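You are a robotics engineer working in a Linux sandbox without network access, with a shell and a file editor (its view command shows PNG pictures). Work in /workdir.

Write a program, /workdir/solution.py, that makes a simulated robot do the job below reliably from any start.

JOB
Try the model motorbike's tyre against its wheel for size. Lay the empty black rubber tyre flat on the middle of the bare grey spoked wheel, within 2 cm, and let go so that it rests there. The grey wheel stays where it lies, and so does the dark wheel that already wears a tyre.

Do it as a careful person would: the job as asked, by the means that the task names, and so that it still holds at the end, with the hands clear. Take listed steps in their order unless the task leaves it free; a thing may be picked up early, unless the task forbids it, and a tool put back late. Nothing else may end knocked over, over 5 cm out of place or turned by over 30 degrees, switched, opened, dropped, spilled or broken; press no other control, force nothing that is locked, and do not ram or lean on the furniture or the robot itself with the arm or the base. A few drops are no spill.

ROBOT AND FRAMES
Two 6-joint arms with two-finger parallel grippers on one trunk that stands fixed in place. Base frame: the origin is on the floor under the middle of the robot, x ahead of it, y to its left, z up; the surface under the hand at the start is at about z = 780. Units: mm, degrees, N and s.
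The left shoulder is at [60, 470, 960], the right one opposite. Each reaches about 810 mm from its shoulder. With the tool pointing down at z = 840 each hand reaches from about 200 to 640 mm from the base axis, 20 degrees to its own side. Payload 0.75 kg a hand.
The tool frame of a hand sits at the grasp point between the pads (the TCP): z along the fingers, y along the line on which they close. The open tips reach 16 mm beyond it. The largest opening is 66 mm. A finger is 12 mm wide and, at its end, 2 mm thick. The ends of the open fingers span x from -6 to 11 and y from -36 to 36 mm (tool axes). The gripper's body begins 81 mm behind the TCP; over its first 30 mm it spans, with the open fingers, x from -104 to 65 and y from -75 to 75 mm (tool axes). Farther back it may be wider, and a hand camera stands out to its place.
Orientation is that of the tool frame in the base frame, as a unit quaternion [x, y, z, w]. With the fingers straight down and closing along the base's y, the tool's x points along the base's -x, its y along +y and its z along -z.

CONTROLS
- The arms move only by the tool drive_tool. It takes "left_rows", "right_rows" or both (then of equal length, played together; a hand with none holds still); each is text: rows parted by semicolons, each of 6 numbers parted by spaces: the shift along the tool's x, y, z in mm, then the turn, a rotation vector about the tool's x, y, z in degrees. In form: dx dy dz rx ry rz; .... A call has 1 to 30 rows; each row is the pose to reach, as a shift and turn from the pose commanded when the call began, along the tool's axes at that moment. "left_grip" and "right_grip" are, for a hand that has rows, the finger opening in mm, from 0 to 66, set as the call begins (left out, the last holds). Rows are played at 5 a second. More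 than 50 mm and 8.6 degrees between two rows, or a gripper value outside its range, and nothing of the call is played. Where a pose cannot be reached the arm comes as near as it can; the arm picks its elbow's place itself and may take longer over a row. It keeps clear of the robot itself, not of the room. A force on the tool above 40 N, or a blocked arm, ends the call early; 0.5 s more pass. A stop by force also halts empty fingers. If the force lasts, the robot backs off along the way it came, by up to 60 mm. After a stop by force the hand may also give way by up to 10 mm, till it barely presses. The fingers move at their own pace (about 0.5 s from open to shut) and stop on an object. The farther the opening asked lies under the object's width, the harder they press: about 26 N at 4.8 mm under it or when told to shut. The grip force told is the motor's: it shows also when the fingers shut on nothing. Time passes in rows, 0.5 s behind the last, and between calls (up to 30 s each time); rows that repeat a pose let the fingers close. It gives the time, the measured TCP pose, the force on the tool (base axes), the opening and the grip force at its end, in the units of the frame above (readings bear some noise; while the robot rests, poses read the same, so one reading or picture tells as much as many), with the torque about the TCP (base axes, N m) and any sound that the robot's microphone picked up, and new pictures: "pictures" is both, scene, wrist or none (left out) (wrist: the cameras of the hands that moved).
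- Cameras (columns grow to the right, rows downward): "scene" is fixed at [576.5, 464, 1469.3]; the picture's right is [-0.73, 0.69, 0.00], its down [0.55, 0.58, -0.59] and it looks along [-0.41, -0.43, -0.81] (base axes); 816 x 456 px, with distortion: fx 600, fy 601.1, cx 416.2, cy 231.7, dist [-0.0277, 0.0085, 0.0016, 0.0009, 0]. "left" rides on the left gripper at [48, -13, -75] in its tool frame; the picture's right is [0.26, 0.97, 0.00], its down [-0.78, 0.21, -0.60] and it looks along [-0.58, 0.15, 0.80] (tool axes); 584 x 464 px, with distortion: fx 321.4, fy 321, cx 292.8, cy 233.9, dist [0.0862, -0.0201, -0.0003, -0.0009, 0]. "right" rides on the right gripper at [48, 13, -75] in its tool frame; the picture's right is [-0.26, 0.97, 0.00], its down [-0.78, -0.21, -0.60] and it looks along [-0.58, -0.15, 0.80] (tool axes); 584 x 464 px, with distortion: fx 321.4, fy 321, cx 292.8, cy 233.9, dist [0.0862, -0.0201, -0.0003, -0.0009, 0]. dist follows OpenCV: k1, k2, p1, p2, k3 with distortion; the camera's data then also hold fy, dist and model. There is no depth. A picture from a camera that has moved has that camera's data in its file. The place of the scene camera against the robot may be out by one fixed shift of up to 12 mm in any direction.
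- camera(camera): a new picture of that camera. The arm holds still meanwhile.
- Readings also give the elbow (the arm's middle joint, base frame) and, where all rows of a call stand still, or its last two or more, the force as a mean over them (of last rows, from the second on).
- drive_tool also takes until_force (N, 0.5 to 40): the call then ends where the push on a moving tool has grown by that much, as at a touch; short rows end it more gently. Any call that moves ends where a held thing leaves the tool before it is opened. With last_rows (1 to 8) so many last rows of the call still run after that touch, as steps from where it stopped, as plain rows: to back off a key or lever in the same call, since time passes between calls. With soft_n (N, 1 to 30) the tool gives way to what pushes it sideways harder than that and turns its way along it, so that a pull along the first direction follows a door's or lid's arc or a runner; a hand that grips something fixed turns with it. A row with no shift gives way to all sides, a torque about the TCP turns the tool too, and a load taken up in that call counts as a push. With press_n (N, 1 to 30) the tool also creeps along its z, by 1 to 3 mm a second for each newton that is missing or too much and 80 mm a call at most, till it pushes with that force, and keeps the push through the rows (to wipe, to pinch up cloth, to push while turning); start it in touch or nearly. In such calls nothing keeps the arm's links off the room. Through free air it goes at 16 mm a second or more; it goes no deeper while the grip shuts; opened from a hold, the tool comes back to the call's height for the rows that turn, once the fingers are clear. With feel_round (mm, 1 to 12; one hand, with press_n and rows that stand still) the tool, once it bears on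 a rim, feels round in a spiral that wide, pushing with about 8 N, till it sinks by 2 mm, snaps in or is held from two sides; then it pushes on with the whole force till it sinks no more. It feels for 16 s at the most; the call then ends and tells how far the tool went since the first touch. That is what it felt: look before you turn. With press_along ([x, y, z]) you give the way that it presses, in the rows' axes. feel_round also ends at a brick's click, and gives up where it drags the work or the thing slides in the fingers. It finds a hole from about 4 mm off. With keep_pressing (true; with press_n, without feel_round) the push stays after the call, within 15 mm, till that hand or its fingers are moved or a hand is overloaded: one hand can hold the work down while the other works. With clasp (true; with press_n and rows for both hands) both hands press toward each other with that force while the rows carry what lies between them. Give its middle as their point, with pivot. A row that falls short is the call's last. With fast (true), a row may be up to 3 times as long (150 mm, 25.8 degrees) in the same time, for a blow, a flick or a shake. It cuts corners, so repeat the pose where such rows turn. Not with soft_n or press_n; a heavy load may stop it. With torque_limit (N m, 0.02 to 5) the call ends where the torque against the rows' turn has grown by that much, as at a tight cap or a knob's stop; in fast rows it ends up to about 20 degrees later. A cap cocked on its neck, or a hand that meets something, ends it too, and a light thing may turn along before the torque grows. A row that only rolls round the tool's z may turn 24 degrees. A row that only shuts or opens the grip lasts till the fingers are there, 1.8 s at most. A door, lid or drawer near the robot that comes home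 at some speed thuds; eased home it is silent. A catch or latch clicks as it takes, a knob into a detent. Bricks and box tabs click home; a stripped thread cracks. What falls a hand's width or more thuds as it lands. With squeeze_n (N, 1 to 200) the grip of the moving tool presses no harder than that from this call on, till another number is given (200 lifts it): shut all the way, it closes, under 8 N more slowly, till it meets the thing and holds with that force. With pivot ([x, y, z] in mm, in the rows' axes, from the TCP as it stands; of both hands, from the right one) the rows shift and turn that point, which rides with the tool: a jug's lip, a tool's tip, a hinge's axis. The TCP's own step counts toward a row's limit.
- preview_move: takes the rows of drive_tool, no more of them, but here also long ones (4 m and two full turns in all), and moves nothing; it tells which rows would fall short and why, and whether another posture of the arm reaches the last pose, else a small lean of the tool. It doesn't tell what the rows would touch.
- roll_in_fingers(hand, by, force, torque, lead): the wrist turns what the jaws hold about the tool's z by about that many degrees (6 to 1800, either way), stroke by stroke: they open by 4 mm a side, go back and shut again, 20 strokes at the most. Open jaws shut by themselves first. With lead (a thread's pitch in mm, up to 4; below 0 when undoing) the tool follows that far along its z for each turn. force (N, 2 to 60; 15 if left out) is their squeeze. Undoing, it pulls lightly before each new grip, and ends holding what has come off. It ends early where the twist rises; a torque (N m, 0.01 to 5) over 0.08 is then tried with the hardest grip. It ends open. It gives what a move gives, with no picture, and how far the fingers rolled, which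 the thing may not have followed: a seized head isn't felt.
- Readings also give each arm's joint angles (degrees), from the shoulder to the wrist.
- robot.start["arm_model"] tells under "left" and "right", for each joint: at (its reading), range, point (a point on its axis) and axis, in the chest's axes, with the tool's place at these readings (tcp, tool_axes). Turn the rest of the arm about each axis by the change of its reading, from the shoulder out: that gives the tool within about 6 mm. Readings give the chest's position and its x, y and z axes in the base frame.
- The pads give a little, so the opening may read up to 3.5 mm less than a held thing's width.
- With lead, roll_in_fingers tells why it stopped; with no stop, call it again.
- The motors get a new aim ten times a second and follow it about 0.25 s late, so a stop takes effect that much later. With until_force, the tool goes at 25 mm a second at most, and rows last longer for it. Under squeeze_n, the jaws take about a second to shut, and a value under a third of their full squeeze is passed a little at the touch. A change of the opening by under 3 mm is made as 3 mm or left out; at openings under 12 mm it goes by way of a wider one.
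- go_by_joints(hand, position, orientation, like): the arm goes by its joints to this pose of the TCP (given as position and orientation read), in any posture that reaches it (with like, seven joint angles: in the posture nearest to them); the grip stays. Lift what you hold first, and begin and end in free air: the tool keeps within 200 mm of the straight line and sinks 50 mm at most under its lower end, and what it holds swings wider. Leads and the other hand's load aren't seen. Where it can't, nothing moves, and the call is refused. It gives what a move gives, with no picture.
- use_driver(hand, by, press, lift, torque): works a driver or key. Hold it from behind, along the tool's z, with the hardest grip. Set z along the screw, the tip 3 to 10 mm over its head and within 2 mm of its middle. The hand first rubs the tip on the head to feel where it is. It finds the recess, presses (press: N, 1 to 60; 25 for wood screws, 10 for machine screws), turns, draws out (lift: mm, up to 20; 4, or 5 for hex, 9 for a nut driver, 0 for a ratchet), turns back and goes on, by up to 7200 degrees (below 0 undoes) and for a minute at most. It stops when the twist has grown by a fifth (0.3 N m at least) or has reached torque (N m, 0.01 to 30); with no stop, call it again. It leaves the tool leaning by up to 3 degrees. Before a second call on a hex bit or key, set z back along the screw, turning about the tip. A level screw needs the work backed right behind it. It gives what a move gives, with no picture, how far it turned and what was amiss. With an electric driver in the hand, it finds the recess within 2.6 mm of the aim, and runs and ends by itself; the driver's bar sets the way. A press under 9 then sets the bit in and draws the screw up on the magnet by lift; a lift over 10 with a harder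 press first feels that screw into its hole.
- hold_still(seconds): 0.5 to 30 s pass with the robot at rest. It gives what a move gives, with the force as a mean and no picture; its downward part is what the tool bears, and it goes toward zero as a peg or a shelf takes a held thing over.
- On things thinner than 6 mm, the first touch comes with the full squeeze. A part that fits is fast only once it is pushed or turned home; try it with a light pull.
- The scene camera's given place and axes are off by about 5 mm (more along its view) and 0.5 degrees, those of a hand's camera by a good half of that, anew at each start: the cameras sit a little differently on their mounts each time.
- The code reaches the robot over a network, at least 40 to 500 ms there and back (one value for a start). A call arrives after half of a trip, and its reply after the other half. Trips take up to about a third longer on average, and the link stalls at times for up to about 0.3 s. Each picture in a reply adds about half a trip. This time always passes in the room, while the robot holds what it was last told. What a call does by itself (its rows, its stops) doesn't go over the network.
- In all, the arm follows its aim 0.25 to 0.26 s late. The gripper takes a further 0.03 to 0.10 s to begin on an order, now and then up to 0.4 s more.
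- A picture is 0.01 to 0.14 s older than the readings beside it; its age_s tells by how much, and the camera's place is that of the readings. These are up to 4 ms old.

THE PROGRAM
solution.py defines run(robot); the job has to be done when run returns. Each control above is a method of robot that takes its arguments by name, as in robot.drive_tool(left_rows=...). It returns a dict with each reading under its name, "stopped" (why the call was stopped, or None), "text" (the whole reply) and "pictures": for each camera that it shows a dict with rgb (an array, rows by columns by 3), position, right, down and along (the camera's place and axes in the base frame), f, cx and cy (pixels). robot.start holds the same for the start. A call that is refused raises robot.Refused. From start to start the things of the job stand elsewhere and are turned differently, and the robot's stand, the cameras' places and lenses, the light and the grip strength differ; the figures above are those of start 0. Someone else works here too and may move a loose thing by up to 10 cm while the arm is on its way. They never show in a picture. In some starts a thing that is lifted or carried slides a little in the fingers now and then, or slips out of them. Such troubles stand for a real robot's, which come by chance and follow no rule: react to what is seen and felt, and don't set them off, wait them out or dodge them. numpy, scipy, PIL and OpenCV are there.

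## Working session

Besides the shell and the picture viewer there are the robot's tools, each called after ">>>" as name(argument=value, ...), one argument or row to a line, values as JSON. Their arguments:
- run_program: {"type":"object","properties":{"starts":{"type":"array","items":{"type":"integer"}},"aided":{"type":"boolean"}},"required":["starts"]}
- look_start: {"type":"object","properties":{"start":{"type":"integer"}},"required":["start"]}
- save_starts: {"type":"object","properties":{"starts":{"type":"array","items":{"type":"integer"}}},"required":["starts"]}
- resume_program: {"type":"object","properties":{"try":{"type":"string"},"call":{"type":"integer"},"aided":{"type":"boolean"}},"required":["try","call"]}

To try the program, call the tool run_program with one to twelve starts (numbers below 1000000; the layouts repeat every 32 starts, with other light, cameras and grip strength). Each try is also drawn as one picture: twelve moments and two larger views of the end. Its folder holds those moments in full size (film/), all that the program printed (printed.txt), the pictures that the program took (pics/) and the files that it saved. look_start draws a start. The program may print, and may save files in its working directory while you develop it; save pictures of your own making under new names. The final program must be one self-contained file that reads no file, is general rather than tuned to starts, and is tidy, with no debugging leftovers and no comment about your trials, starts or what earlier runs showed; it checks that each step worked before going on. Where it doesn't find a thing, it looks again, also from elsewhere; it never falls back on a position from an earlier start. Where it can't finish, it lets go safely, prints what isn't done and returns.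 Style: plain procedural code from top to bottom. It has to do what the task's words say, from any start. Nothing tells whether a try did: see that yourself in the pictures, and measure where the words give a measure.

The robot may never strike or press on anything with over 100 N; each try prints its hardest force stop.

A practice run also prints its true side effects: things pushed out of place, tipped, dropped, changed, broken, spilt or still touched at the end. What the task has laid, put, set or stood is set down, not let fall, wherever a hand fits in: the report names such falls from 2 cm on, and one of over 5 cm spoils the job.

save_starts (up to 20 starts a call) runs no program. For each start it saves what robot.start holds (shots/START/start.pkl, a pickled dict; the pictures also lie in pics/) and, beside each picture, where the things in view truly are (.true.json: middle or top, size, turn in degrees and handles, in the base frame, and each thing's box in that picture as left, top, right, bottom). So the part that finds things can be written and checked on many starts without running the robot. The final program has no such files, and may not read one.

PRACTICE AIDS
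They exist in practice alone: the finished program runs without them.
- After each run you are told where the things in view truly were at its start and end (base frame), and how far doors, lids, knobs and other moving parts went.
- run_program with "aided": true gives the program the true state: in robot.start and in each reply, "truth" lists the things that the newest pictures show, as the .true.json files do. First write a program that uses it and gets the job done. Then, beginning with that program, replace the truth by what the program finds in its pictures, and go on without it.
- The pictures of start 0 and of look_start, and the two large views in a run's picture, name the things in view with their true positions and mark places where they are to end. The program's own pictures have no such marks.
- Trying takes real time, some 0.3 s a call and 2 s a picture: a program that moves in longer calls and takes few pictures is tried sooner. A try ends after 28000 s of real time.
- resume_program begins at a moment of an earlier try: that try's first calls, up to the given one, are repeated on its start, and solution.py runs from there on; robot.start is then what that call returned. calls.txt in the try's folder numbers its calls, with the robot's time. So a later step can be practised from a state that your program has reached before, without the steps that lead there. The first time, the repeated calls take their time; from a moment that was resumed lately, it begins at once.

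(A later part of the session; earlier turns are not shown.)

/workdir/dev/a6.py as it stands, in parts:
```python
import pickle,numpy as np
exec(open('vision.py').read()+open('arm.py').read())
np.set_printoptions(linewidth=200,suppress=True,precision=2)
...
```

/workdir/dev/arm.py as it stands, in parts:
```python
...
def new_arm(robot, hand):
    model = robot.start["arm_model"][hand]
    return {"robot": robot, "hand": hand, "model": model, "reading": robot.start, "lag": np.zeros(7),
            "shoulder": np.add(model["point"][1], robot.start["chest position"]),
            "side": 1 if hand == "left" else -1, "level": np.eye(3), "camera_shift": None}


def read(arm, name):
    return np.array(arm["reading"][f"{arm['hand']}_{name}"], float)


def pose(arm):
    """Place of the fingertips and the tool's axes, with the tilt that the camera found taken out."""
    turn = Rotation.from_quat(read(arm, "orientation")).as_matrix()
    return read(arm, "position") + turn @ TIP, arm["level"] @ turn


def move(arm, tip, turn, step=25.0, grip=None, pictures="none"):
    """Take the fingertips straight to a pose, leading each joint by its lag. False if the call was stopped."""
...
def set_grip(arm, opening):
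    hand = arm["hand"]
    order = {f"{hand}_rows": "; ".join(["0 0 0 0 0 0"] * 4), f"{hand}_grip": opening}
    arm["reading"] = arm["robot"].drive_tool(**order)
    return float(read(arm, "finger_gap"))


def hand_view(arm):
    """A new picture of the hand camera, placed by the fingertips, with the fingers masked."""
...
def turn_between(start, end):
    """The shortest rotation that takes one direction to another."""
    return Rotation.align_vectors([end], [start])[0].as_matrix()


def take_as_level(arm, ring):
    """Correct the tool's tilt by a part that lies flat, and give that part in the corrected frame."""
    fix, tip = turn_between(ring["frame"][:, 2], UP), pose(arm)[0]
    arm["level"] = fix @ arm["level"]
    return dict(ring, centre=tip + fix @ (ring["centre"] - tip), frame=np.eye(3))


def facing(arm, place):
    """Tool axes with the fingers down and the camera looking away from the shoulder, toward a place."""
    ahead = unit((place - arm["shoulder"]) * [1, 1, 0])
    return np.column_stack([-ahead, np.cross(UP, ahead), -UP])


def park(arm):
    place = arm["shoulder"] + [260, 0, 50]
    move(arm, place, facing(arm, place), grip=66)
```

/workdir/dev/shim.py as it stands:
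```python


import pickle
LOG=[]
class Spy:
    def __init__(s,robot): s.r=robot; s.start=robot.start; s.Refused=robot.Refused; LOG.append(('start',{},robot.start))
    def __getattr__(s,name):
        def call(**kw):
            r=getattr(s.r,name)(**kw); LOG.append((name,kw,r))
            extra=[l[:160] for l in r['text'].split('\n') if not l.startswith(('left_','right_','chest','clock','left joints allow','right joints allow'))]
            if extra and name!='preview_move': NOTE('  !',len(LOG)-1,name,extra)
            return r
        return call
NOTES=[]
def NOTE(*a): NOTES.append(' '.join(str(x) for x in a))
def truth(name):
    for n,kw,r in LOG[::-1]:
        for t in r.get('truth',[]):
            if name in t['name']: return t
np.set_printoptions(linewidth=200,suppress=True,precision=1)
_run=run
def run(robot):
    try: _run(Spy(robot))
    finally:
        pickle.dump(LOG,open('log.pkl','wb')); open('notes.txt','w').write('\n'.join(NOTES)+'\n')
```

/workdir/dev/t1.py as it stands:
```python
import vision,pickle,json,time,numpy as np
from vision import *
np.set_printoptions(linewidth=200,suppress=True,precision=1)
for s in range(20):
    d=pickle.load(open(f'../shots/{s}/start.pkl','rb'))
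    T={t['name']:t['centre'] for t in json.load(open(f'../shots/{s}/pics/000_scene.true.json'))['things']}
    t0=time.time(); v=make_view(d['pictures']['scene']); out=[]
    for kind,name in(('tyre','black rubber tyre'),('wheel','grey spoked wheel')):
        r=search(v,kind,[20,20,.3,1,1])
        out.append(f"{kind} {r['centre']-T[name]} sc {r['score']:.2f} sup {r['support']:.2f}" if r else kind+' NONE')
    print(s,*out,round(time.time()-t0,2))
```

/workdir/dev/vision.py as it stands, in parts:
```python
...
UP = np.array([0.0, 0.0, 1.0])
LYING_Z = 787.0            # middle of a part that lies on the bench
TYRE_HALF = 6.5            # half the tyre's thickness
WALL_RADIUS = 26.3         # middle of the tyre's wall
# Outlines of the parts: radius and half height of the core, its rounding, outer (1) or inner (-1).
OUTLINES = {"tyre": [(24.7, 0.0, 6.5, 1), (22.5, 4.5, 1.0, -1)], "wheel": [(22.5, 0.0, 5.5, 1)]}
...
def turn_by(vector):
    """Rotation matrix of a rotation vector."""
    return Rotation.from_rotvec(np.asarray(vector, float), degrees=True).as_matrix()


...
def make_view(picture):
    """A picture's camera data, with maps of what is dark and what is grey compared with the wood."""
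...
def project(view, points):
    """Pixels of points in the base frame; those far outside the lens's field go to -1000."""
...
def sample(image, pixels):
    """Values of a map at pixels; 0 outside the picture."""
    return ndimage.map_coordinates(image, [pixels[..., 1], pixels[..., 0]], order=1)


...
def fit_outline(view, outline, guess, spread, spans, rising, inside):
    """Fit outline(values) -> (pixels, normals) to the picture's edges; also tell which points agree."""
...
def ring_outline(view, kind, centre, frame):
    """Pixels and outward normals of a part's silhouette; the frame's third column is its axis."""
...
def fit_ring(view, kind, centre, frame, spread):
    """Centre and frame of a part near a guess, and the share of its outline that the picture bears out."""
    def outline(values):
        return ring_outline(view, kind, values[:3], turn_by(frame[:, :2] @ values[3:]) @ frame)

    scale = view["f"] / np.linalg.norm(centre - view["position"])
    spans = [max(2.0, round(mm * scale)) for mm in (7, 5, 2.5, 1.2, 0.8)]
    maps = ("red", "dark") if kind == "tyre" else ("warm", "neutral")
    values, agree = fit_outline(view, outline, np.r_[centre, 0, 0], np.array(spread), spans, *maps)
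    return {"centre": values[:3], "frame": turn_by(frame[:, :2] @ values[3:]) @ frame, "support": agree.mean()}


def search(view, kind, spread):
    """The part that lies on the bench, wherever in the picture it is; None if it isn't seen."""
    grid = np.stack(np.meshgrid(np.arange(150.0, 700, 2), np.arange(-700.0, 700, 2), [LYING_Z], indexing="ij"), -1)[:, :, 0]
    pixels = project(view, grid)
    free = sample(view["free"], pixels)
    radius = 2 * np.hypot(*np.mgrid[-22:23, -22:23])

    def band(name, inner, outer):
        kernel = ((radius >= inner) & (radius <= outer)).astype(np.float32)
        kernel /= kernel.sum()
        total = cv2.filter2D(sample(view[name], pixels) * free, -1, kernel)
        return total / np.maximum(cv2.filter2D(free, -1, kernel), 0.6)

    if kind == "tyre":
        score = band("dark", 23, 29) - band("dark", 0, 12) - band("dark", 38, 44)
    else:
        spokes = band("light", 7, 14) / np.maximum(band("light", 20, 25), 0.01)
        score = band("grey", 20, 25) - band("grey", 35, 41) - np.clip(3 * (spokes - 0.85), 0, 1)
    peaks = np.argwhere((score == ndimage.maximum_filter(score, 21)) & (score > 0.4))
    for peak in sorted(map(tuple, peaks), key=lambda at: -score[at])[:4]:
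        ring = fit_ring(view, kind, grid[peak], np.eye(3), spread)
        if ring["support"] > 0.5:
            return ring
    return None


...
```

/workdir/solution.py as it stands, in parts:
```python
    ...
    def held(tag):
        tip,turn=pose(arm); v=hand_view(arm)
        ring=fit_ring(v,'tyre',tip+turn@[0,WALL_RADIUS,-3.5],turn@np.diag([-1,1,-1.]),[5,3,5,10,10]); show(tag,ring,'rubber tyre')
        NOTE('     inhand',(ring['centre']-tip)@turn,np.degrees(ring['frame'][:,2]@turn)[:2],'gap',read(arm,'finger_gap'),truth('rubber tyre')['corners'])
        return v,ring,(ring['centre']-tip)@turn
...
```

```bash
cd /workdir/dev; python3 - <<'E'
s=open('vision.py').read()
s=s.replace("WALL_RADIUS = 26.3 ","WALL_RADIUS = 25.5 ")
old=s[s.index("    scale = view[\"f\"] / np.linalg"):s.index("def search(")]
new='''    scale = view["f"] / np.linalg.norm(centre - view["position"])
    spans = [max(2.0, round(mm * scale)) for mm in (7, 5, 2.5, 1.2, 0.8)]
    maps = ("red", "dark") if kind == "tyre" else ("warm", "neutral")
    fits = [fit_outline(view, outline, np.r_[centre, 0, 0], np.array(spread), spans[first:], *maps) for first in (3, 0)]
    values, agree = max(fits, key=lambda fit: fit[1].sum())
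    return {"centre": values[:3], "frame": turn_by(frame[:, :2] @ values[3:]) @ frame, "support": agree.mean()}


'''
s=s.replace(old,new)
s+='''

def mask_tyre(view, tyre):
    """Mark the pixels that the tyre hides."""
    edges = list(np.round(ring_outline(view, "tyre", tyre["centre"], tyre["frame"])[0]).astype(np.int32).reshape(2, -1, 2))
    cv2.fillPoly(view["free"], edges, 0)
    cv2.polylines(view["free"], edges, True, 0, 3)


def share(view, name, centre, inner, outer):
    """Mean of a map over what is seen of a level band round a point; NaN if it is hidden."""
    radius, angle = np.meshgrid(np.linspace(inner, outer, 8), np.linspace(0, 2 * np.pi, 60, endpoint=False))
    pixels = project(view, centre + np.stack([radius * np.cos(angle), radius * np.sin(angle), 0 * angle], -1))
    seen = sample(view["free"], pixels) > 0.5
    return sample(view[name], pixels)[seen].mean() if seen.mean() > 0.1 else np.nan
'''
open('vision.py','w').write(s)
E
cat > job.py <<'E'


def tilt(ring):
    return np.degrees(np.arccos(np.clip(ring["frame"][2, 2], -1, 1)))


def scene_view(robot):
    return make_view(robot.camera(camera="scene")["pictures"]["scene"])


def note_places(view, places, spread):
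    """Add the parts that are still missing from places, as far as this view shows them."""
    for kind in OUTLINES:
        if kind not in places:
            ring = search(view, kind, spread)
            if ring:
                places[kind] = ring["centre"]
    return len(places) == len(OUTLINES)


def survey(arms, places):
    """Look for the missing parts: with the scene camera, then along the bench with each hand's."""
    robot = arms[0]["robot"]
    for arm in arms:
        park(arm)
    if note_places(scene_view(robot), places, FLAT):
        return True
    for arm in arms:
        for heading in range(10, -81, -15):
            spot = arm["shoulder"] + turn_by([0, 0, arm["side"] * heading]) @ [330, 0, 0]
            move(arm, spot, facing(arm, spot))
            if note_places(hand_view(arm), places, LOOSE):
                return True
        park(arm)
    return False


def look_at_tyre(arm, place):
    """Hover over the tyre with open fingers; give the view and the tyre, or None for it."""
    for _ in range(3):
        turn = facing(arm, place)
        move(arm, place + 90 * UP + 15 * turn[:, 0], turn, grip=66)
        view = hand_view(arm)
        tyre = search(view, "tyre", LOOSE)
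        DBG(arm, 'hover', tyre, 'rubber tyre')
        if tyre is None or (arm["camera_shift"] is not None and np.linalg.norm(tyre["centre"] - place) < 30):
            return view, tyre
        place = tyre["centre"]
    return view, None


def rests_on_wheel(view, tyre):
    """True if the tyre is level, the wheel's rim shows all round its hole and no wheel sticks out."""
    mask_tyre(view, tyre)
    under = tyre["centre"] - 10 * UP
    NOTE('   rests', round(tilt(tyre),1), share(view, "neutral", under, 17, 21), share(view, "grey", under, 33, 40))
    return tilt(tyre) < 9 and share(view, "neutral", under, 17, 21) > 0.7 and share(view, "grey", under, 33, 40) < 0.1


def pick_up(arm, view, tyre):
    """Take the tyre by its wall and lift it. False if the fingers didn't get it."""
    def clutter(yaw):
        outward = -turn_by([0, 0, yaw]) @ facing(arm, tyre["centre"])[:, 1]
        spots = [tyre["centre"] + reach * outward for reach in (12, 43)]
        return np.nansum([share(view, "grey", spot, 0, 9) for spot in spots]) + abs(yaw) / 300

    upright = turn_by([0, 0, min(range(-90, 91, 30), key=clutter)]) @ facing(arm, tyre["centre"])
    for height in (40, 18, -GRIP_DEPTH):
        if height > 0 and tilt(tyre) < 7:
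            tyre = take_as_level(arm, tyre)
        turn = turn_between(UP, tyre["frame"][:, 2]) @ upright
        move(arm, tyre["centre"] + turn @ [0, -WALL_RADIUS, -height], turn, step=10, grip=28)
        before = tyre["centre"]
        tyre = fit_ring(hand_view(arm), "tyre", before, tyre["frame"], [10, 10, 10, 3, 3])
        DBG(arm, 'h%g' % height, tyre, 'rubber tyre')
        if tyre["support"] < 0.3:
            return False
    tip, turn = pose(arm)
    miss = (tyre["centre"] - tip) @ turn - [0, WALL_RADIUS, -GRIP_DEPTH]
    NOTE('   grip miss', miss)
    if np.any(np.abs(miss) > [5, 7, 2.5]) or not WALL_GAP[0] < set_grip(arm, 0) < WALL_GAP[1]:
        return False
    arm["held"] = {"centre": np.array([0, WALL_RADIUS, -GRIP_DEPTH]), "frame": np.diag([-1.0, 1, -1])}
    move(arm, np.r_[tip[:2], tyre["centre"][2] + CARRY - GRIP_DEPTH], upright, step=10)
    return True


def look_past_tyre(arm):
    """Measure how the tyre sits in the fingers; give the view with it masked, or None if it is gone."""
    if read(arm, "finger_gap") < WALL_GAP[0]:
        return None
    view, (tip, turn), held = hand_view(arm), pose(arm), arm["held"]
    tyre = fit_ring(view, "tyre", tip + turn @ held["centre"], turn @ held["frame"], [4, 2, 4, 8, 8])
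    DBG(arm, 'held', tyre, 'rubber tyre')
    NOTE('      inhand', (tyre["centre"] - tip) @ turn, np.degrees(tyre['frame'][:, 2] @ turn)[:2], read(arm, 'finger_gap'))
    if tyre["support"] < 0.18:
        return None
    arm["held"] = {"centre": (tyre["centre"] - tip) @ turn, "frame": turn.T @ tyre["frame"]}
    mask_tyre(view, tyre)
    return view


def carry(arm, centre, upright, step=25.0):
    """Bring the held tyre's middle to a point, with the tyre level."""
    turn = turn_between(upright @ arm["held"]["frame"][:, 2], UP) @ upright
    return move(arm, centre - turn @ arm["held"]["centre"], turn, step)


def let_go(arm):
    """Open the fingers a little and draw them straight up."""
    set_grip(arm, 24)
    tip, turn = pose(arm)
    move(arm, tip + 45 * UP, turn, step=10)


def lay_on_wheel(arm, places):
    """Carry the tyre to the wheel and lower it onto the rim. False if the wheel or the tyre is lost."""
    if look_past_tyre(arm) is None:
        return False
    tip, turn = pose(arm)
    height = (tip + turn @ arm["held"]["centre"])[2]
    for _ in range(5):
        upright = facing(arm, places["wheel"])
        carry(arm, np.r_[places["wheel"][:2], height] + upright @ [-5, 60, 0], upright)
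        view = look_past_tyre(arm)
        if view is None:
            return False
        wheel = search(view, "wheel", LOOSE)
        DBG(arm, 'wheel', wheel, 'spoked wheel')
        if wheel is None:
            wheel = search(scene_view(arm["robot"]), "wheel", FLAT)
            if wheel is None:
                del places["wheel"]
                return False
            places["wheel"] = wheel["centre"]
            continue
        moved = np.linalg.norm((wheel["centre"] - places["wheel"])[:2]) > 15
        places["wheel"] = wheel["centre"]
        if moved:
            continue
        wheel = take_as_level(arm, wheel)
        for above in (34, 23):
            carry(arm, wheel["centre"] + above * UP, upright, step=10)
            view = look_past_tyre(arm)
            if view is None:
                return False
            wheel = fit_ring(view, "wheel", wheel["centre"], np.eye(3), [6, 6, 0.3, 0.3, 0.3])
            DBG(arm, 'wheel%d' % above, wheel, 'spoked wheel')
            if wheel["support"] < 0.08:
                break
        else:
            carry(arm, wheel["centre"] + RELEASE * UP, upright, step=3)
            NOTE('   RELEASE', truth('rubber tyre'), truth('spoked wheel'))
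            places["tyre"] = wheel["centre"] + 12 * UP
            return True
        carry(arm, np.r_[places["wheel"][:2], height], upright, step=10)
    return False


FLAT = [20, 20, 0.3, 1, 1]
LOOSE = [20, 20, 10, 8, 8]
GRIP_DEPTH, CARRY, RELEASE = 3.5, 36.0, 15.0
WALL_GAP = (3.0, 14.0)


def run(robot):
    arms = [new_arm(robot, hand) for hand in ("left", "right")]
    places = {}
    note_places(make_view(robot.start["pictures"]["scene"]), places, FLAT)
    arm = arms[0]
    park(arms[1])
    for _ in range(10):
        if len(places) < 2 and not survey(arms, places):
            break
        view, tyre = look_at_tyre(arm, places.pop("tyre"))
        if tyre is None:
            continue
        if rests_on_wheel(view, tyre):
            print("The tyre rests on the wheel.")
            return
        places["tyre"] = tyre["centre"]
        if pick_up(arm, view, tyre):
            if not lay_on_wheel(arm, places):
                NOTE('LAY FAILED')
                tip, turn = pose(arm)
                places["tyre"] = np.r_[(tip + turn @ arm["held"]["centre"])[:2], LYING_Z]
        let_go(arm)
    print("Not done: the tyre is not on the wheel.")
E
python3 - <<'E'
s=open('/workdir/dev/shim.py').read()
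s=s.replace("name!='preview_move'","name not in('preview_move','camera')")
s=s.replace("np.set_printoptions",'''def DBG(arm,tag,ring,name):
    t=truth(name)
    if ring is None: return NOTE(len(LOG)-1,tag,'NONE',t and t['centre'])
    NOTE(len(LOG)-1,tag,'tip',pose(arm)[0],'err' if t else 'at',ring['centre']-(t['centre'] if t else 0),'tilt',np.degrees(ring['frame'][:2,2]),'sup %.2f'%ring['support'],'lvl',np.degrees(arm['level'][:2,2]),'true',t and t['centre'])
np.set_printoptions''')
open('/workdir/dev/shim.py','w').write(s)
E
cat vision.py arm.py job.py shim.py > ../solution.py; python3 t1.py 2>&1 | head -0; python3 -c "import ast;ast.parse(open('../solution.py').read())"
```

```text
(no output)
```

>>> run_program(
  starts=[1,2,3,4,5,6],
  aided=true,
)

```text
start 1: the program ran to its end; ended at 454 s after 279 calls; force stops 0; side effects: none; picture: runs/005_start1/film.png
truly, at the start (base frame, mm): black rubber tyre middle [440.0, 300.0, 787.0]; grey spoked wheel middle [364.0, 80.0, 787.0], turned -103.0 degrees; grey model engine middle [438.0, -31.0, 793.0], turned -90.0 degrees; timer dial middle [575.0, -135.0, 828.0], turned to 0.0 degrees (shut 0.0, open 355.0); kitchen timer middle [575.0, -135.0, 797.0], turned -90.0 degrees; black computer mouse middle [630.0, -19.0, 801.0], turned -87.0 degrees; left mouse button middle [653.0, 0.0, 810.0], turned to -0.0 degrees (shut 0.0, open 2.0); right mouse button middle [656.0, -35.0, 810.0], turned to -0.0 degrees (shut 0.0, open 2.0); wooden display base middle [610.0, 640.0, 789.0], turned -90.0 degrees; scroll wheel middle [662.0, -17.0, 802.0], turned to 0.0 degrees (shut 0.0, open 360.0); narrow sprue middle [698.0, 457.0, 787.0], turned -90.0 degrees; steel parts dish middle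 [595.0, -255.0, 801.0], turned -90.0 degrees; steel tweezers middle [654.0, 162.0, 788.0], turned 43.0 degrees; tweezer leg middle [652.0, 152.0, 788.0], turned to -0.0 degrees (shut 0.0, open 6.0)
truly, at the end (base frame, mm): black rubber tyre middle [369.0, 83.0, 799.0]; grey spoked wheel middle [363.0, 78.0, 787.0], turned -106.0 degrees; grey model engine middle [438.0, -31.0, 793.0], turned -90.0 degrees; steel tweezers middle [654.0, 162.0, 788.0], turned 43.0 degrees; black computer mouse middle [630.0, -19.0, 801.0], turned -87.0 degrees; tweezer leg middle [652.0, 152.0, 788.0], turned to -0.0 degrees (shut 0.0, open 6.0); left mouse button middle [653.0, 0.0, 810.0], turned to -0.0 degrees (shut 0.0, open 2.0); timer dial middle [575.0, -135.0, 828.0], turned to 0.0 degrees (shut 0.0, open 355.0); kitchen timer middle [575.0, -135.0, 797.0], turned -90.0 degrees; right mouse button middle [656.0, -35.0, 810.0], turned to -0.0 degrees (shut 0.0, open 2.0); scroll wheel middle [662.0, -17.0, 802.0], turned to 0.0 degrees (shut 0.0, open 360.0); instruction sheet middle [657.0, 225.0, 783.0], its own corners [[502.0, 318.0, 780.0], [517.0, 111.0, 780.0], [811.0, 132.0, 783.0], [796.0, 339.0, 784.0]], 100% lying open; blue sprue nippers middle [759.0, 19.0, 787.0], turned -90.0 degrees; curved black tubing middle [761.0, 171.0, 784.0]; nipper handle middle [759.0, -19.0, 787.0], turned to -0.0 degrees (shut 0.0, open 18.0); steel parts dish middle [595.0, -255.0, 801.0], turned -90.0 degrees
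truly, parts that move: timer dial turns from 0 (shut) to 355 (open) degrees: 0 at the start, 0 to 0 on the way, 0 at the end; left mouse button turns from 0 (shut) to 2 (open) degrees: -0 at the start, -0 to -0 on the way, -0 at the end; right mouse button turns from 0 (shut) to 2 (open) degrees: -0 at the start, -0 to -0 on the way, -0 at the end; scroll wheel turns from 0 (shut) to 360 (open) degrees: 0 at the start, 0 to 0 on the way, 0 at the end; tweezer leg turns from 0 (shut) to 6 (open) degrees: -0 at the start, -0 to -0 on the way, -0 at the end; nipper handle turns from 0 (shut) to 18 (open) degrees: -0 at the start, -0 to -0 on the way, -0 at the end
Not done: the tyre is not on the wheel.

start 2: the program ran to its end; ended at 354 s after 291 calls; force stops 0; side effects: none; picture: runs/005_start2/film.png
truly, at the start (base frame, mm): black rubber tyre middle [440.0, 250.0, 787.0]; grey spoked wheel middle [386.0, 168.0, 787.0], turned 121.0 degrees; grey model engine middle [438.0, 14.0, 793.0], turned -90.0 degrees; timer dial middle [575.0, -185.0, 828.0], turned to 0.0 degrees (shut 0.0, open 355.0); kitchen timer middle [575.0, -185.0, 797.0], turned -90.0 degrees; wooden display base middle [610.0, 590.0, 789.0], turned -90.0 degrees; black computer mouse middle [630.0, -69.0, 801.0], turned -87.0 degrees; left mouse button middle [653.0, -50.0, 810.0], turned to -0.0 degrees (shut 0.0, open 2.0); steel tweezers middle [654.0, 112.0, 788.0], turned 43.0 degrees; narrow sprue middle [698.0, 407.0, 787.0], turned -90.0 degrees; tweezer leg middle [652.0, 102.0, 788.0], turned to -0.0 degrees (shut 0.0, open 6.0); right mouse button middle [656.0, -85.0, 810.0], turned to -0.0 degrees (shut 0.0, open 2.0); scroll wheel middle [662.0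, -67.0, 802.0], turned to 0.0 degrees (shut 0.0, open 360.0); tiny black bracket middle [642.0, 168.0, 785.0], turned -85.0 degrees; instruction sheet middle [657.0, 175.0, 783.0], its own corners [[502.0, 268.0, 780.0], [517.0, 61.0, 780.0], [811.0, 82.0, 783.0], [796.0, 289.0, 784.0]], 100% lying open
truly, at the end (base frame, mm): black rubber tyre middle [389.0, 169.0, 799.0]; grey spoked wheel middle [387.0, 169.0, 787.0], turned 119.0 degrees; grey model engine middle [438.0, 14.0, 793.0], turned -90.0 degrees; tiny black bracket middle [642.0, 168.0, 785.0], turned -85.0 degrees; instruction sheet middle [657.0, 175.0, 783.0], its own corners [[502.0, 268.0, 780.0], [517.0, 61.0, 780.0], [811.0, 82.0, 783.0], [796.0, 289.0, 784.0]], 100% lying open; steel tweezers middle [654.0, 112.0, 788.0], turned 43.0 degrees; tweezer leg middle [652.0, 102.0, 788.0], turned to -0.0 degrees (shut 0.0, open 6.0); left mouse button middle [653.0, -50.0, 810.0], turned to -0.0 degrees (shut 0.0, open 2.0); black computer mouse middle [630.0, -69.0, 801.0], turned -87.0 degrees; scroll wheel middle [662.0, -67.0, 802.0], turned to 0.0 degrees (shut 0.0, open 360.0); curved black tubing middle [761.0, 121.0, 784.0]; right mouse button middle [656.0, -85.0, 810.0], turned to -0.0 degrees (shut 0.0, open 2.0); narrow sprue middle [698.0, 407.0, 787.0], turned -90.0 degrees; grey engine plate middle [788.0, 136.0, 785.0], turned -90.0 degrees; timer dial middle [575.0, -185.0, 828.0], turned to 0.0 degrees (shut 0.0, open 355.0); kitchen timer middle [575.0, -185.0, 797.0], turned -90.0 degrees
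truly, parts that move: timer dial turns from 0 (shut) to 355 (open) degrees: 0 at the start, 0 to 0 on the way, 0 at the end; left mouse button turns from 0 (shut) to 2 (open) degrees: -0 at the start, -0 to -0 on the way, -0 at the end; tweezer leg turns from 0 (shut) to 6 (open) degrees: -0 at the start, -0 to -0 on the way, -0 at the end; right mouse button turns from 0 (shut) to 2 (open) degrees: -0 at the start, -0 to -0 on the way, -0 at the end; scroll wheel turns from 0 (shut) to 360 (open) degrees: 0 at the start, 0 to 0 on the way, 0 at the end; nipper handle turns from 0 (shut) to 18 (open) degrees: -0 at the start, -0 to -0 on the way, -0 at the end
Not done: the tyre is not on the wheel.

start 3: the program ran to its end; ended at 81 s after 56 calls; force stops 0; side effects: none; picture: runs/005_start3/film.png
truly, at the start (base frame, mm): black rubber tyre middle [440.0, 200.0, 787.0]; grey spoked wheel middle [427.0, 59.0, 787.0], turned 127.0 degrees; grey model engine middle [402.0, -92.0, 793.0], turned -90.0 degrees; timer dial middle [575.0, -235.0, 828.0], turned to 0.0 degrees (shut 0.0, open 355.0); black computer mouse middle [630.0, -119.0, 801.0], turned -87.0 degrees; tiny black bracket middle [642.0, 118.0, 785.0], turned -85.0 degrees; kitchen timer middle [575.0, -235.0, 797.0], turned -90.0 degrees; left mouse button middle [653.0, -100.0, 810.0], turned to -0.0 degrees (shut 0.0, open 2.0); instruction sheet middle [657.0, 125.0, 783.0], its own corners [[502.0, 218.0, 780.0], [517.0, 11.0, 780.0], [811.0, 32.0, 783.0], [797.0, 239.0, 784.0]], 100% lying open; steel tweezers middle [654.0, 62.0, 788.0], turned 43.0 degrees; tweezer leg middle [652.0, 52.0, 788.0], turned to -0.0 degrees (shut 0.0, open 6.0); right mouse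 button middle [656.0, -135.0, 810.0], turned to -0.0 degrees (shut 0.0, open 2.0)
truly, at the end (base frame, mm): black rubber tyre middle [430.0, 62.0, 799.0]; grey spoked wheel middle [428.0, 59.0, 787.0], turned 125.0 degrees; pencil middle [600.0, -475.0, 784.0], turned -2.0 degrees; steel parts dish middle [595.0, -355.0, 801.0], turned -90.0 degrees; wooden display base middle [610.0, 540.0, 789.0], turned -90.0 degrees; timer dial middle [575.0, -235.0, 828.0], turned to 0.0 degrees (shut 0.0, open 355.0); kitchen timer middle [575.0, -235.0, 797.0], turned -90.0 degrees; wooden stirrer middle [557.0, 705.0, 781.0], turned -88.0 degrees; yellow paint brush middle [592.0, 690.0, 782.0], turned -96.0 degrees; magnifying glass middle [650.0, -600.0, 789.0], turned -20.0 degrees; grey model engine middle [402.0, -92.0, 793.0], turned -90.0 degrees
truly, parts that move: timer dial turns from 0 (shut) to 355 (open) degrees: 0 at the start, 0 to 0 on the way, 0 at the end; left mouse button turns from 0 (shut) to 2 (open) degrees: -0 at the start, -0 to -0 on the way, -0 at the end; tweezer leg turns from 0 (shut) to 6 (open) degrees: -0 at the start, -0 to -0 on the way, -0 at the end; right mouse button turns from 0 (shut) to 2 (open) degrees: -0 at the start, -0 to -0 on the way, -0 at the end; scroll wheel turns from 0 (shut) to 360 (open) degrees: 0 at the start, 0 to 0 on the way, 0 at the end
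Not done: the tyre is not on the wheel.

start 4: the program ran to its end; ended at 68 s after 56 calls; force stops 0; side effects: none; picture: runs/005_start4/film.png
truly, at the start (base frame, mm): black rubber tyre middle [440.0, 200.0, 787.0]; grey spoked wheel middle [381.0, 74.0, 787.0], turned 149.0 degrees; grey model engine middle [317.0, -92.0, 793.0], turned -90.0 degrees; instruction sheet middle [657.0, 125.0, 783.0], its own corners [[502.0, 218.0, 780.0], [517.0, 11.0, 780.0], [811.0, 32.0, 783.0], [797.0, 239.0, 784.0]], 100% lying open; wooden display base middle [610.0, 540.0, 789.0], turned -90.0 degrees; narrow sprue middle [698.0, 357.0, 787.0], turned -90.0 degrees; steel tweezers middle [654.0, 62.0, 788.0], turned 43.0 degrees; tweezer leg middle [652.0, 52.0, 788.0], turned to -0.0 degrees (shut 0.0, open 6.0); timer dial middle [575.0, -235.0, 828.0], turned to 0.0 degrees (shut 0.0, open 355.0); kitchen timer middle [575.0, -235.0, 797.0], turned -90.0 degrees; black computer mouse middle [630.0, -119.0, 801.0], turned -87.0 degrees
truly, at the end (base frame, mm): black rubber tyre middle [385.0, 72.0, 799.0]; grey spoked wheel middle [381.0, 74.0, 787.0], turned 149.0 degrees; pencil middle [600.0, -475.0, 784.0], turned -2.0 degrees; steel parts dish middle [595.0, -355.0, 801.0], turned -90.0 degrees; wooden display base middle [610.0, 540.0, 789.0], turned -90.0 degrees; timer dial middle [575.0, -235.0, 828.0], turned to 0.0 degrees (shut 0.0, open 355.0); kitchen timer middle [575.0, -235.0, 797.0], turned -90.0 degrees; grey model engine middle [317.0, -92.0, 793.0], turned -90.0 degrees; magnifying glass middle [650.0, -600.0, 789.0], turned -20.0 degrees
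truly, parts that move: tweezer leg turns from 0 (shut) to 6 (open) degrees: -0 at the start, -0 to -0 on the way, -0 at the end; timer dial turns from 0 (shut) to 355 (open) degrees: 0 at the start, 0 to 0 on the way, 0 at the end; left mouse button turns from 0 (shut) to 2 (open) degrees: -0 at the start, -0 to -0 on the way, -0 at the end; scroll wheel turns from 0 (shut) to 360 (open) degrees: 0 at the start, 0 to 0 on the way, 0 at the end; right mouse button turns from 0 (shut) to 2 (open) degrees: -0 at the start, -0 to -0 on the way, -0 at the end
Not done: the tyre is not on the wheel.

start 5: the program ran to its end; ended at 69 s after 56 calls; force stops 0; side effects: tyre is still touched; picture: runs/005_start5/film.png
truly, at the start (base frame, mm): black rubber tyre middle [440.0, 200.0, 787.0]; grey spoked wheel middle [366.0, 111.0, 787.0], turned -5.0 degrees; grey model engine middle [318.0, -92.0, 793.0], turned -90.0 degrees; timer dial middle [575.0, -235.0, 828.0], turned to 0.0 degrees (shut 0.0, open 355.0); black computer mouse middle [630.0, -119.0, 801.0], turned -87.0 degrees; kitchen timer middle [575.0, -235.0, 797.0], turned -90.0 degrees; left mouse button middle [653.0, -100.0, 810.0], turned to -0.0 degrees (shut 0.0, open 2.0); right mouse button middle [656.0, -135.0, 810.0], turned to -0.0 degrees (shut 0.0, open 2.0); scroll wheel middle [662.0, -118.0, 802.0], turned to 0.0 degrees (shut 0.0, open 360.0); steel tweezers middle [654.0, 62.0, 788.0], turned 43.0 degrees; tweezer leg middle [652.0, 52.0, 788.0], turned to -0.0 degrees (shut 0.0, open 6.0); instruction sheet middle [657.0, 125.0, 783.0], its own corners [[502.0, 218.0, 780.0], [517.0, 11.0, 780.0], [811.0, 32.0, 783.0], [797.0, 239.0, 784.0]], 100%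 lying open; wooden display base middle [610.0, 540.0, 789.0], turned -90.0 degrees; narrow sprue middle [698.0, 357.0, 787.0], turned -90.0 degrees; steel parts dish middle [595.0, -355.0, 801.0], turned -90.0 degrees; blue sprue nippers middle [759.0, -81.0, 787.0], turned -90.0 degrees
truly, at the end (base frame, mm): black rubber tyre middle [324.0, 524.0, 1009.0]; grey spoked wheel middle [366.0, 112.0, 787.0], turned -5.0 degrees; pencil middle [600.0, -475.0, 784.0], turned -2.0 degrees; steel parts dish middle [595.0, -355.0, 801.0], turned -90.0 degrees; timer dial middle [575.0, -235.0, 828.0], turned to 0.0 degrees (shut 0.0, open 355.0); kitchen timer middle [575.0, -235.0, 797.0], turned -90.0 degrees; grey model engine middle [318.0, -92.0, 793.0], turned -90.0 degrees; magnifying glass middle [650.0, -600.0, 789.0], turned -20.0 degrees
truly, parts that move: timer dial turns from 0 (shut) to 355 (open) degrees: 0 at the start, 0 to 0 on the way, 0 at the end; left mouse button turns from 0 (shut) to 2 (open) degrees: -0 at the start, -0 to -0 on the way, -0 at the end; right mouse button turns from 0 (shut) to 2 (open) degrees: -0 at the start, -0 to -0 on the way, -0 at the end; scroll wheel turns from 0 (shut) to 360 (open) degrees: 0 at the start, 0 to 0 on the way, 0 at the end; tweezer leg turns from 0 (shut) to 6 (open) degrees: -0 at the start, -0 to -0 on the way, -0 at the end
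Not done: the tyre is not on the wheel.

start 6: the program ran to its end; ended at 73 s after 56 calls; force stops 0; side effects: tyre is still touched; picture: runs/005_start6/film.png
truly, at the start (base frame, mm): black rubber tyre middle [440.0, 200.0, 787.0]; grey spoked wheel middle [373.0, 83.0, 787.0], turned -124.0 degrees; grey model engine middle [387.0, -92.0, 793.0], turned -90.0 degrees; wooden display base middle [610.0, 540.0, 789.0], turned -90.0 degrees; narrow sprue middle [698.0, 357.0, 787.0], turned -90.0 degrees; timer dial middle [575.0, -235.0, 828.0], turned to 0.0 degrees (shut 0.0, open 355.0); wooden stirrer middle [557.0, 705.0, 781.0], turned -88.0 degrees; black computer mouse middle [630.0, -119.0, 801.0], turned -87.0 degrees; kitchen timer middle [575.0, -235.0, 797.0], turned -90.0 degrees
truly, at the end (base frame, mm): black rubber tyre middle [325.0, 526.0, 1009.0]; grey spoked wheel middle [373.0, 83.0, 787.0], turned -124.0 degrees; pencil middle [600.0, -475.0, 784.0], turned -2.0 degrees; wooden display base middle [610.0, 540.0, 789.0], turned -90.0 degrees; steel parts dish middle [595.0, -355.0, 801.0], turned -90.0 degrees; timer dial middle [575.0, -235.0, 828.0], turned to 0.0 degrees (shut 0.0, open 355.0); wooden stirrer middle [557.0, 705.0, 781.0], turned -88.0 degrees; kitchen timer middle [575.0, -235.0, 797.0], turned -90.0 degrees; yellow paint brush middle [592.0, 691.0, 782.0], turned -96.0 degrees; magnifying glass middle [650.0, -600.0, 789.0], turned -20.0 degrees; grey model engine middle [387.0, -92.0, 793.0], turned -90.0 degrees
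truly, parts that move: timer dial turns from 0 (shut) to 355 (open) degrees: 0 at the start, 0 to 0 on the way, 0 at the end; tweezer leg turns from 0 (shut) to 6 (open) degrees: -0 at the start, -0 to -0 on the way, -0 at the end; left mouse button turns from 0 (shut) to 2 (open) degrees: -0 at the start, -0 to -0 on the way, -0 at the end; scroll wheel turns from 0 (shut) to 360 (open) degrees: 0 at the start, 0 to 0 on the way, 0 at the end; right mouse button turns from 0 (shut) to 2 (open) degrees: -0 at the start, -0 to -0 on the way, -0 at the end
Not done: the tyre is not on the wheel.
```

```bash
cd /workdir/dev; sed -i "s/NOTE('   RELEASE'.*/NOTE('   RELEASE', rel())/" job.py; cat >> shim.py <<'E'
def rel():
    t,w=truth('rubber tyre'),truth('spoked wheel')
    return t and w and (np.subtract(t['centre'],w['centre']),[c[2] for c in t['corners']],w['tilt'])
E
for s in 3 5; do head -32 ../runs/005_start$s/notes.txt | cut -c1-200; echo; done; grep -h rests ../runs/005_start[12]/notes.txt | head -12; python3 - <<'E'
import pickle,cv2,numpy as np
ims=[]
for s in (3,5,6):
    L=pickle.load(open(f'../runs/005_start{s}/log.pkl','rb'))
    idx=[i for i,(n,kw,r) in enumerate(L) if i and 'left' in r.get('pictures',{})]
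    print(idx,[(i,r['left_finger_gap'],[t['centre'] for t in r['truth'] if 'rubber' in t['name']]) for i,(n,kw,r) in enumerate(L) if 17<i<27 and n=='drive_tool'])
    for i in [j for j in idx if j>=18][:3]:
        im=((L[i][2]['pictures']['left']['rgb'][:290,40:540,::-1]/255.)**.75*255).astype(np.uint8).copy(); cv2.putText(im,f'{s}:{i}',(10,280),0,1,(0,255,255),2); ims.append(im)
cv2.imwrite('../pics/w.png',np.vstack([np.hstack(ims[i:i+3]) for i in range(0,len(ims),3)]))
E
```

```text
3 hover tip [434.8 208.7 872.3] err [ 4.   7.8 -3.7] tilt [-0.7 -4.8] sup 0.94 lvl [0. 0.] true [440.0, 200.0, 787.0]
   rests 4.9 0.0 0.001463792
5 h40 tip [428.7 178.8 824.5] err [ 3.5  0.9 -2.7] tilt [0.3 1.6] sup 0.78 lvl [0.7 4.8] true [440.0, 200.0, 787.0]
7 h18 tip [429.1 180.8 803.1] err [ 2.5  1.9 -2. ] tilt [0.5 0.1] sup 0.69 lvl [0.5 3.2] true [440.0, 200.0, 787.0]
9 h-3.5 tip [428.6 180.4 782.4] err [ 1.3  1.7 -2.2] tilt [1.  0.2] sup 0.58 lvl [0.5 3.2] true [440.0, 200.0, 787.0]
   grip miss [ 1.6 -0.8  1. ]
12 held tip [428.7 180.9 815.4] err [ 0.9  1.7 -0.5] tilt [-4.1 -5.4] sup 0.47 lvl [0.5 3.2] true [442.0, 200.0, 823.0]
      inhand [ 0.1 25.2 -7.2] [ 0.5 -6.7] 7.2
14 held tip [463.2  76.1 819.5] err [-0.3  2.4 -2.6] tilt [-0.  -0.5] sup 0.47 lvl [0.5 3.2] true [482.0, 91.0, 826.0]
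      inhand [ 0.4 24.7 -6.6] [ 0.1 -6.7] 7.2
14 wheel tip [463.2  76.1 819.5] err [ 1.5  2.8 -5.1] tilt [-2.  -0.9] sup 0.86 lvl [0.5 3.2] true [427.0, 59.0, 787.0]
16 held tip [408.4  46.3 809.7] err [ 1.   2.1 -4.7] tilt [ 0.3 -0. ] sup 0.47 lvl [2.4 4.2] true [426.0, 62.0, 818.0]
      inhand [ 0.6 25.1 -6.6] [ 0.2 -6.5] 7.2
16 wheel34 tip [408.4  46.3 809.7] err [ 0.9  2.  -3.7] tilt [ 0. -0.] sup 0.31 lvl [2.4 4.2] true [427.0, 59.0, 787.0]
18 held tip [411.3  41.1 807.8] err [ 0.4  2.7 -4.5] tilt [-0.4  0.8] sup 0.42 lvl [2.4 4.2] true [430.0, 56.0, 816.0]
      inhand [ 0.3 25.4 -6.6] [ 0.3 -6.3] 7.1
18 wheel23 tip [411.3  41.1 807.8] err [ 1.2  2.  -3.8] tilt [ 0.1 -0. ] sup 0.44 lvl [2.4 4.2] true [427.0, 59.0, 787.0]
   RELEASE {'name': 'black rubber tyre', 'centre': [427.0, 59.0, 802.0], 'corners': [[457.0, 55.0, 803.0], [430.0, 90.0, 803.0], [396.0, 62.0, 801.0], [423.0, 28.0, 801.0]], 'top_z': 809.0} {'name': '
23 hover NONE [430.0, 62.0, 799.0]

3 hover tip [424.1 207.7 874.7] err [ 1.5  4.9 -2.1] tilt [ 1.  -2.6] sup 0.93 lvl [0. 0.] true [440.0, 200.0, 787.0]
   rests 2.8 0.0 0.0016786996
5 h40 tip [429.3 178.7 824.5] err [ 2.7  1.3 -0.8] tilt [0.5 0.7] sup 0.80 lvl [-1.   2.6] true [440.0, 200.0, 787.0]
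7 h18 tip [427.  181.2 804.4] err [ 2.   1.6 -0.4] tilt [0.4 0.1] sup 0.69 lvl [-1.4  2. ] true [440.0, 200.0, 787.0]
9 h-3.5 tip [427.3 181.4 784.3] err [ 1.4  1.4 -0.4] tilt [0.1 0.2] sup 0.60 lvl [-1.4  2. ] true [440.0, 200.0, 787.0]
   grip miss [-0.2 -1.1  1. ]
12 held tip [427.8 180.5 818.1] err [1.4 1.8 0.6] tilt [-5.  -5.1] sup 0.49 lvl [-1.4  2. ] true [441.0, 199.0, 824.0]
      inhand [-0.4 25.  -6.6] [ 1.4 -7.2] 6.6
14 held tip [391.2 126.8 820.8] err [1.4 1.6 0.4] tilt [-0.5 -0.5] sup 0.47 lvl [-1.4  2. ] true [410.0, 141.0, 824.0]
      inhand [-0.7 25.  -6.6] [ 1.  -7.5] 6.6
14 wheel tip [391.2 126.8 820.8] err [ 1.4  2.8 -1.1] tilt [-0.5  1. ] sup 0.67 lvl [-1.4  2. ] true [366.0, 111.0, 787.0]
16 held tip [345.6 100.6 815.2] err [0.5 2.3 0.4] tilt [ 1.2 -0.1] sup 0.42 lvl [-0.9  1. ] true [365.0, 114.0, 818.0]
      inhand [-0.5 24.8 -6.5] [ 0.8 -6.6] 6.6
16 wheel34 tip [345.6 100.6 815.2] err [ 2.9  2.4 -1.1] tilt [-0. -0.] sup 0.12 lvl [-0.9  1. ] true [366.0, 111.0, 787.0]
18 held tip [350.2  97.5 806.5] err [1.2 1.9 0.7] tilt [0. 0.] sup 0.37 lvl [-0.9  1. ] true [369.0, 112.0, 809.0]
      inhand [ 0.1 25.3 -6.2] [ 0.5 -6.5] 6.6
18 wheel23 tip [350.2  97.5 806.5] err [ 1.6  1.9 -1.1] tilt [0. 0.] sup 0.24 lvl [-0.9  1. ] true [366.0, 111.0, 787.0]
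   RELEASE {'name': 'black rubber tyre', 'centre': [367.0, 110.0, 801.0], 'corners': [[397.0, 106.0, 801.0], [370.0, 141.0, 800.0], [336.0, 114.0, 800.0], [363.0, 79.0, 801.0]], 'top_z': 808.0} {'name
23 hover NONE [396.0, 157.0, 893.0]

   rests 2.4 0.0 0.00079761806
   rests 2.1 0.0 0.00041403697
[3, 5, 7, 9, 12, 14, 16, 18, 23, 28, 30, 32, 34, 36, 38, 40] [(19, 7.2, [[427.0, 59.0, 802.0]]), (20, 24.1, [[430.0, 62.0, 799.0]]), (21, 24.1, [[430.0, 62.0, 799.0]]), (22, 65.9, [[430.0, 62.0, 799.0]]), (24, 65.9, [[430.0, 62.0, 799.0]]), (25, 65.9, [[430.0, 62.0, 799.0]])]
[3, 5, 7, 9, 12, 14, 16, 18, 23, 28, 30, 32, 34, 36, 38, 40] [(19, 6.6, [[367.0, 110.0, 801.0]]), (20, 23.8, [[372.0, 114.0, 800.0]]), (21, 23.8, [[370.0, 113.0, 846.0]]), (22, 66.0, [[396.0, 157.0, 894.0]]), (24, 66.0, [[320.0, 519.0, 1014.0]]), (25, 66.0, [[321.0, 520.0, 1015.0]])]
[3, 5, 7, 9, 12, 14, 16, 18, 23, 28, 30, 32, 34, 36, 38, 40] [(19, 6.5, [[376.0, 80.0, 803.0]]), (20, 24.5, [[382.0, 85.0, 802.0]]), (21, 24.5, [[383.0, 85.0, 845.0]]), (22, 66.0, [[403.0, 129.0, 896.0]]), (24, 66.0, [[323.0, 525.0, 1015.0]]), (25, 66.0, [[323.0, 525.0, 1016.0]])]
```

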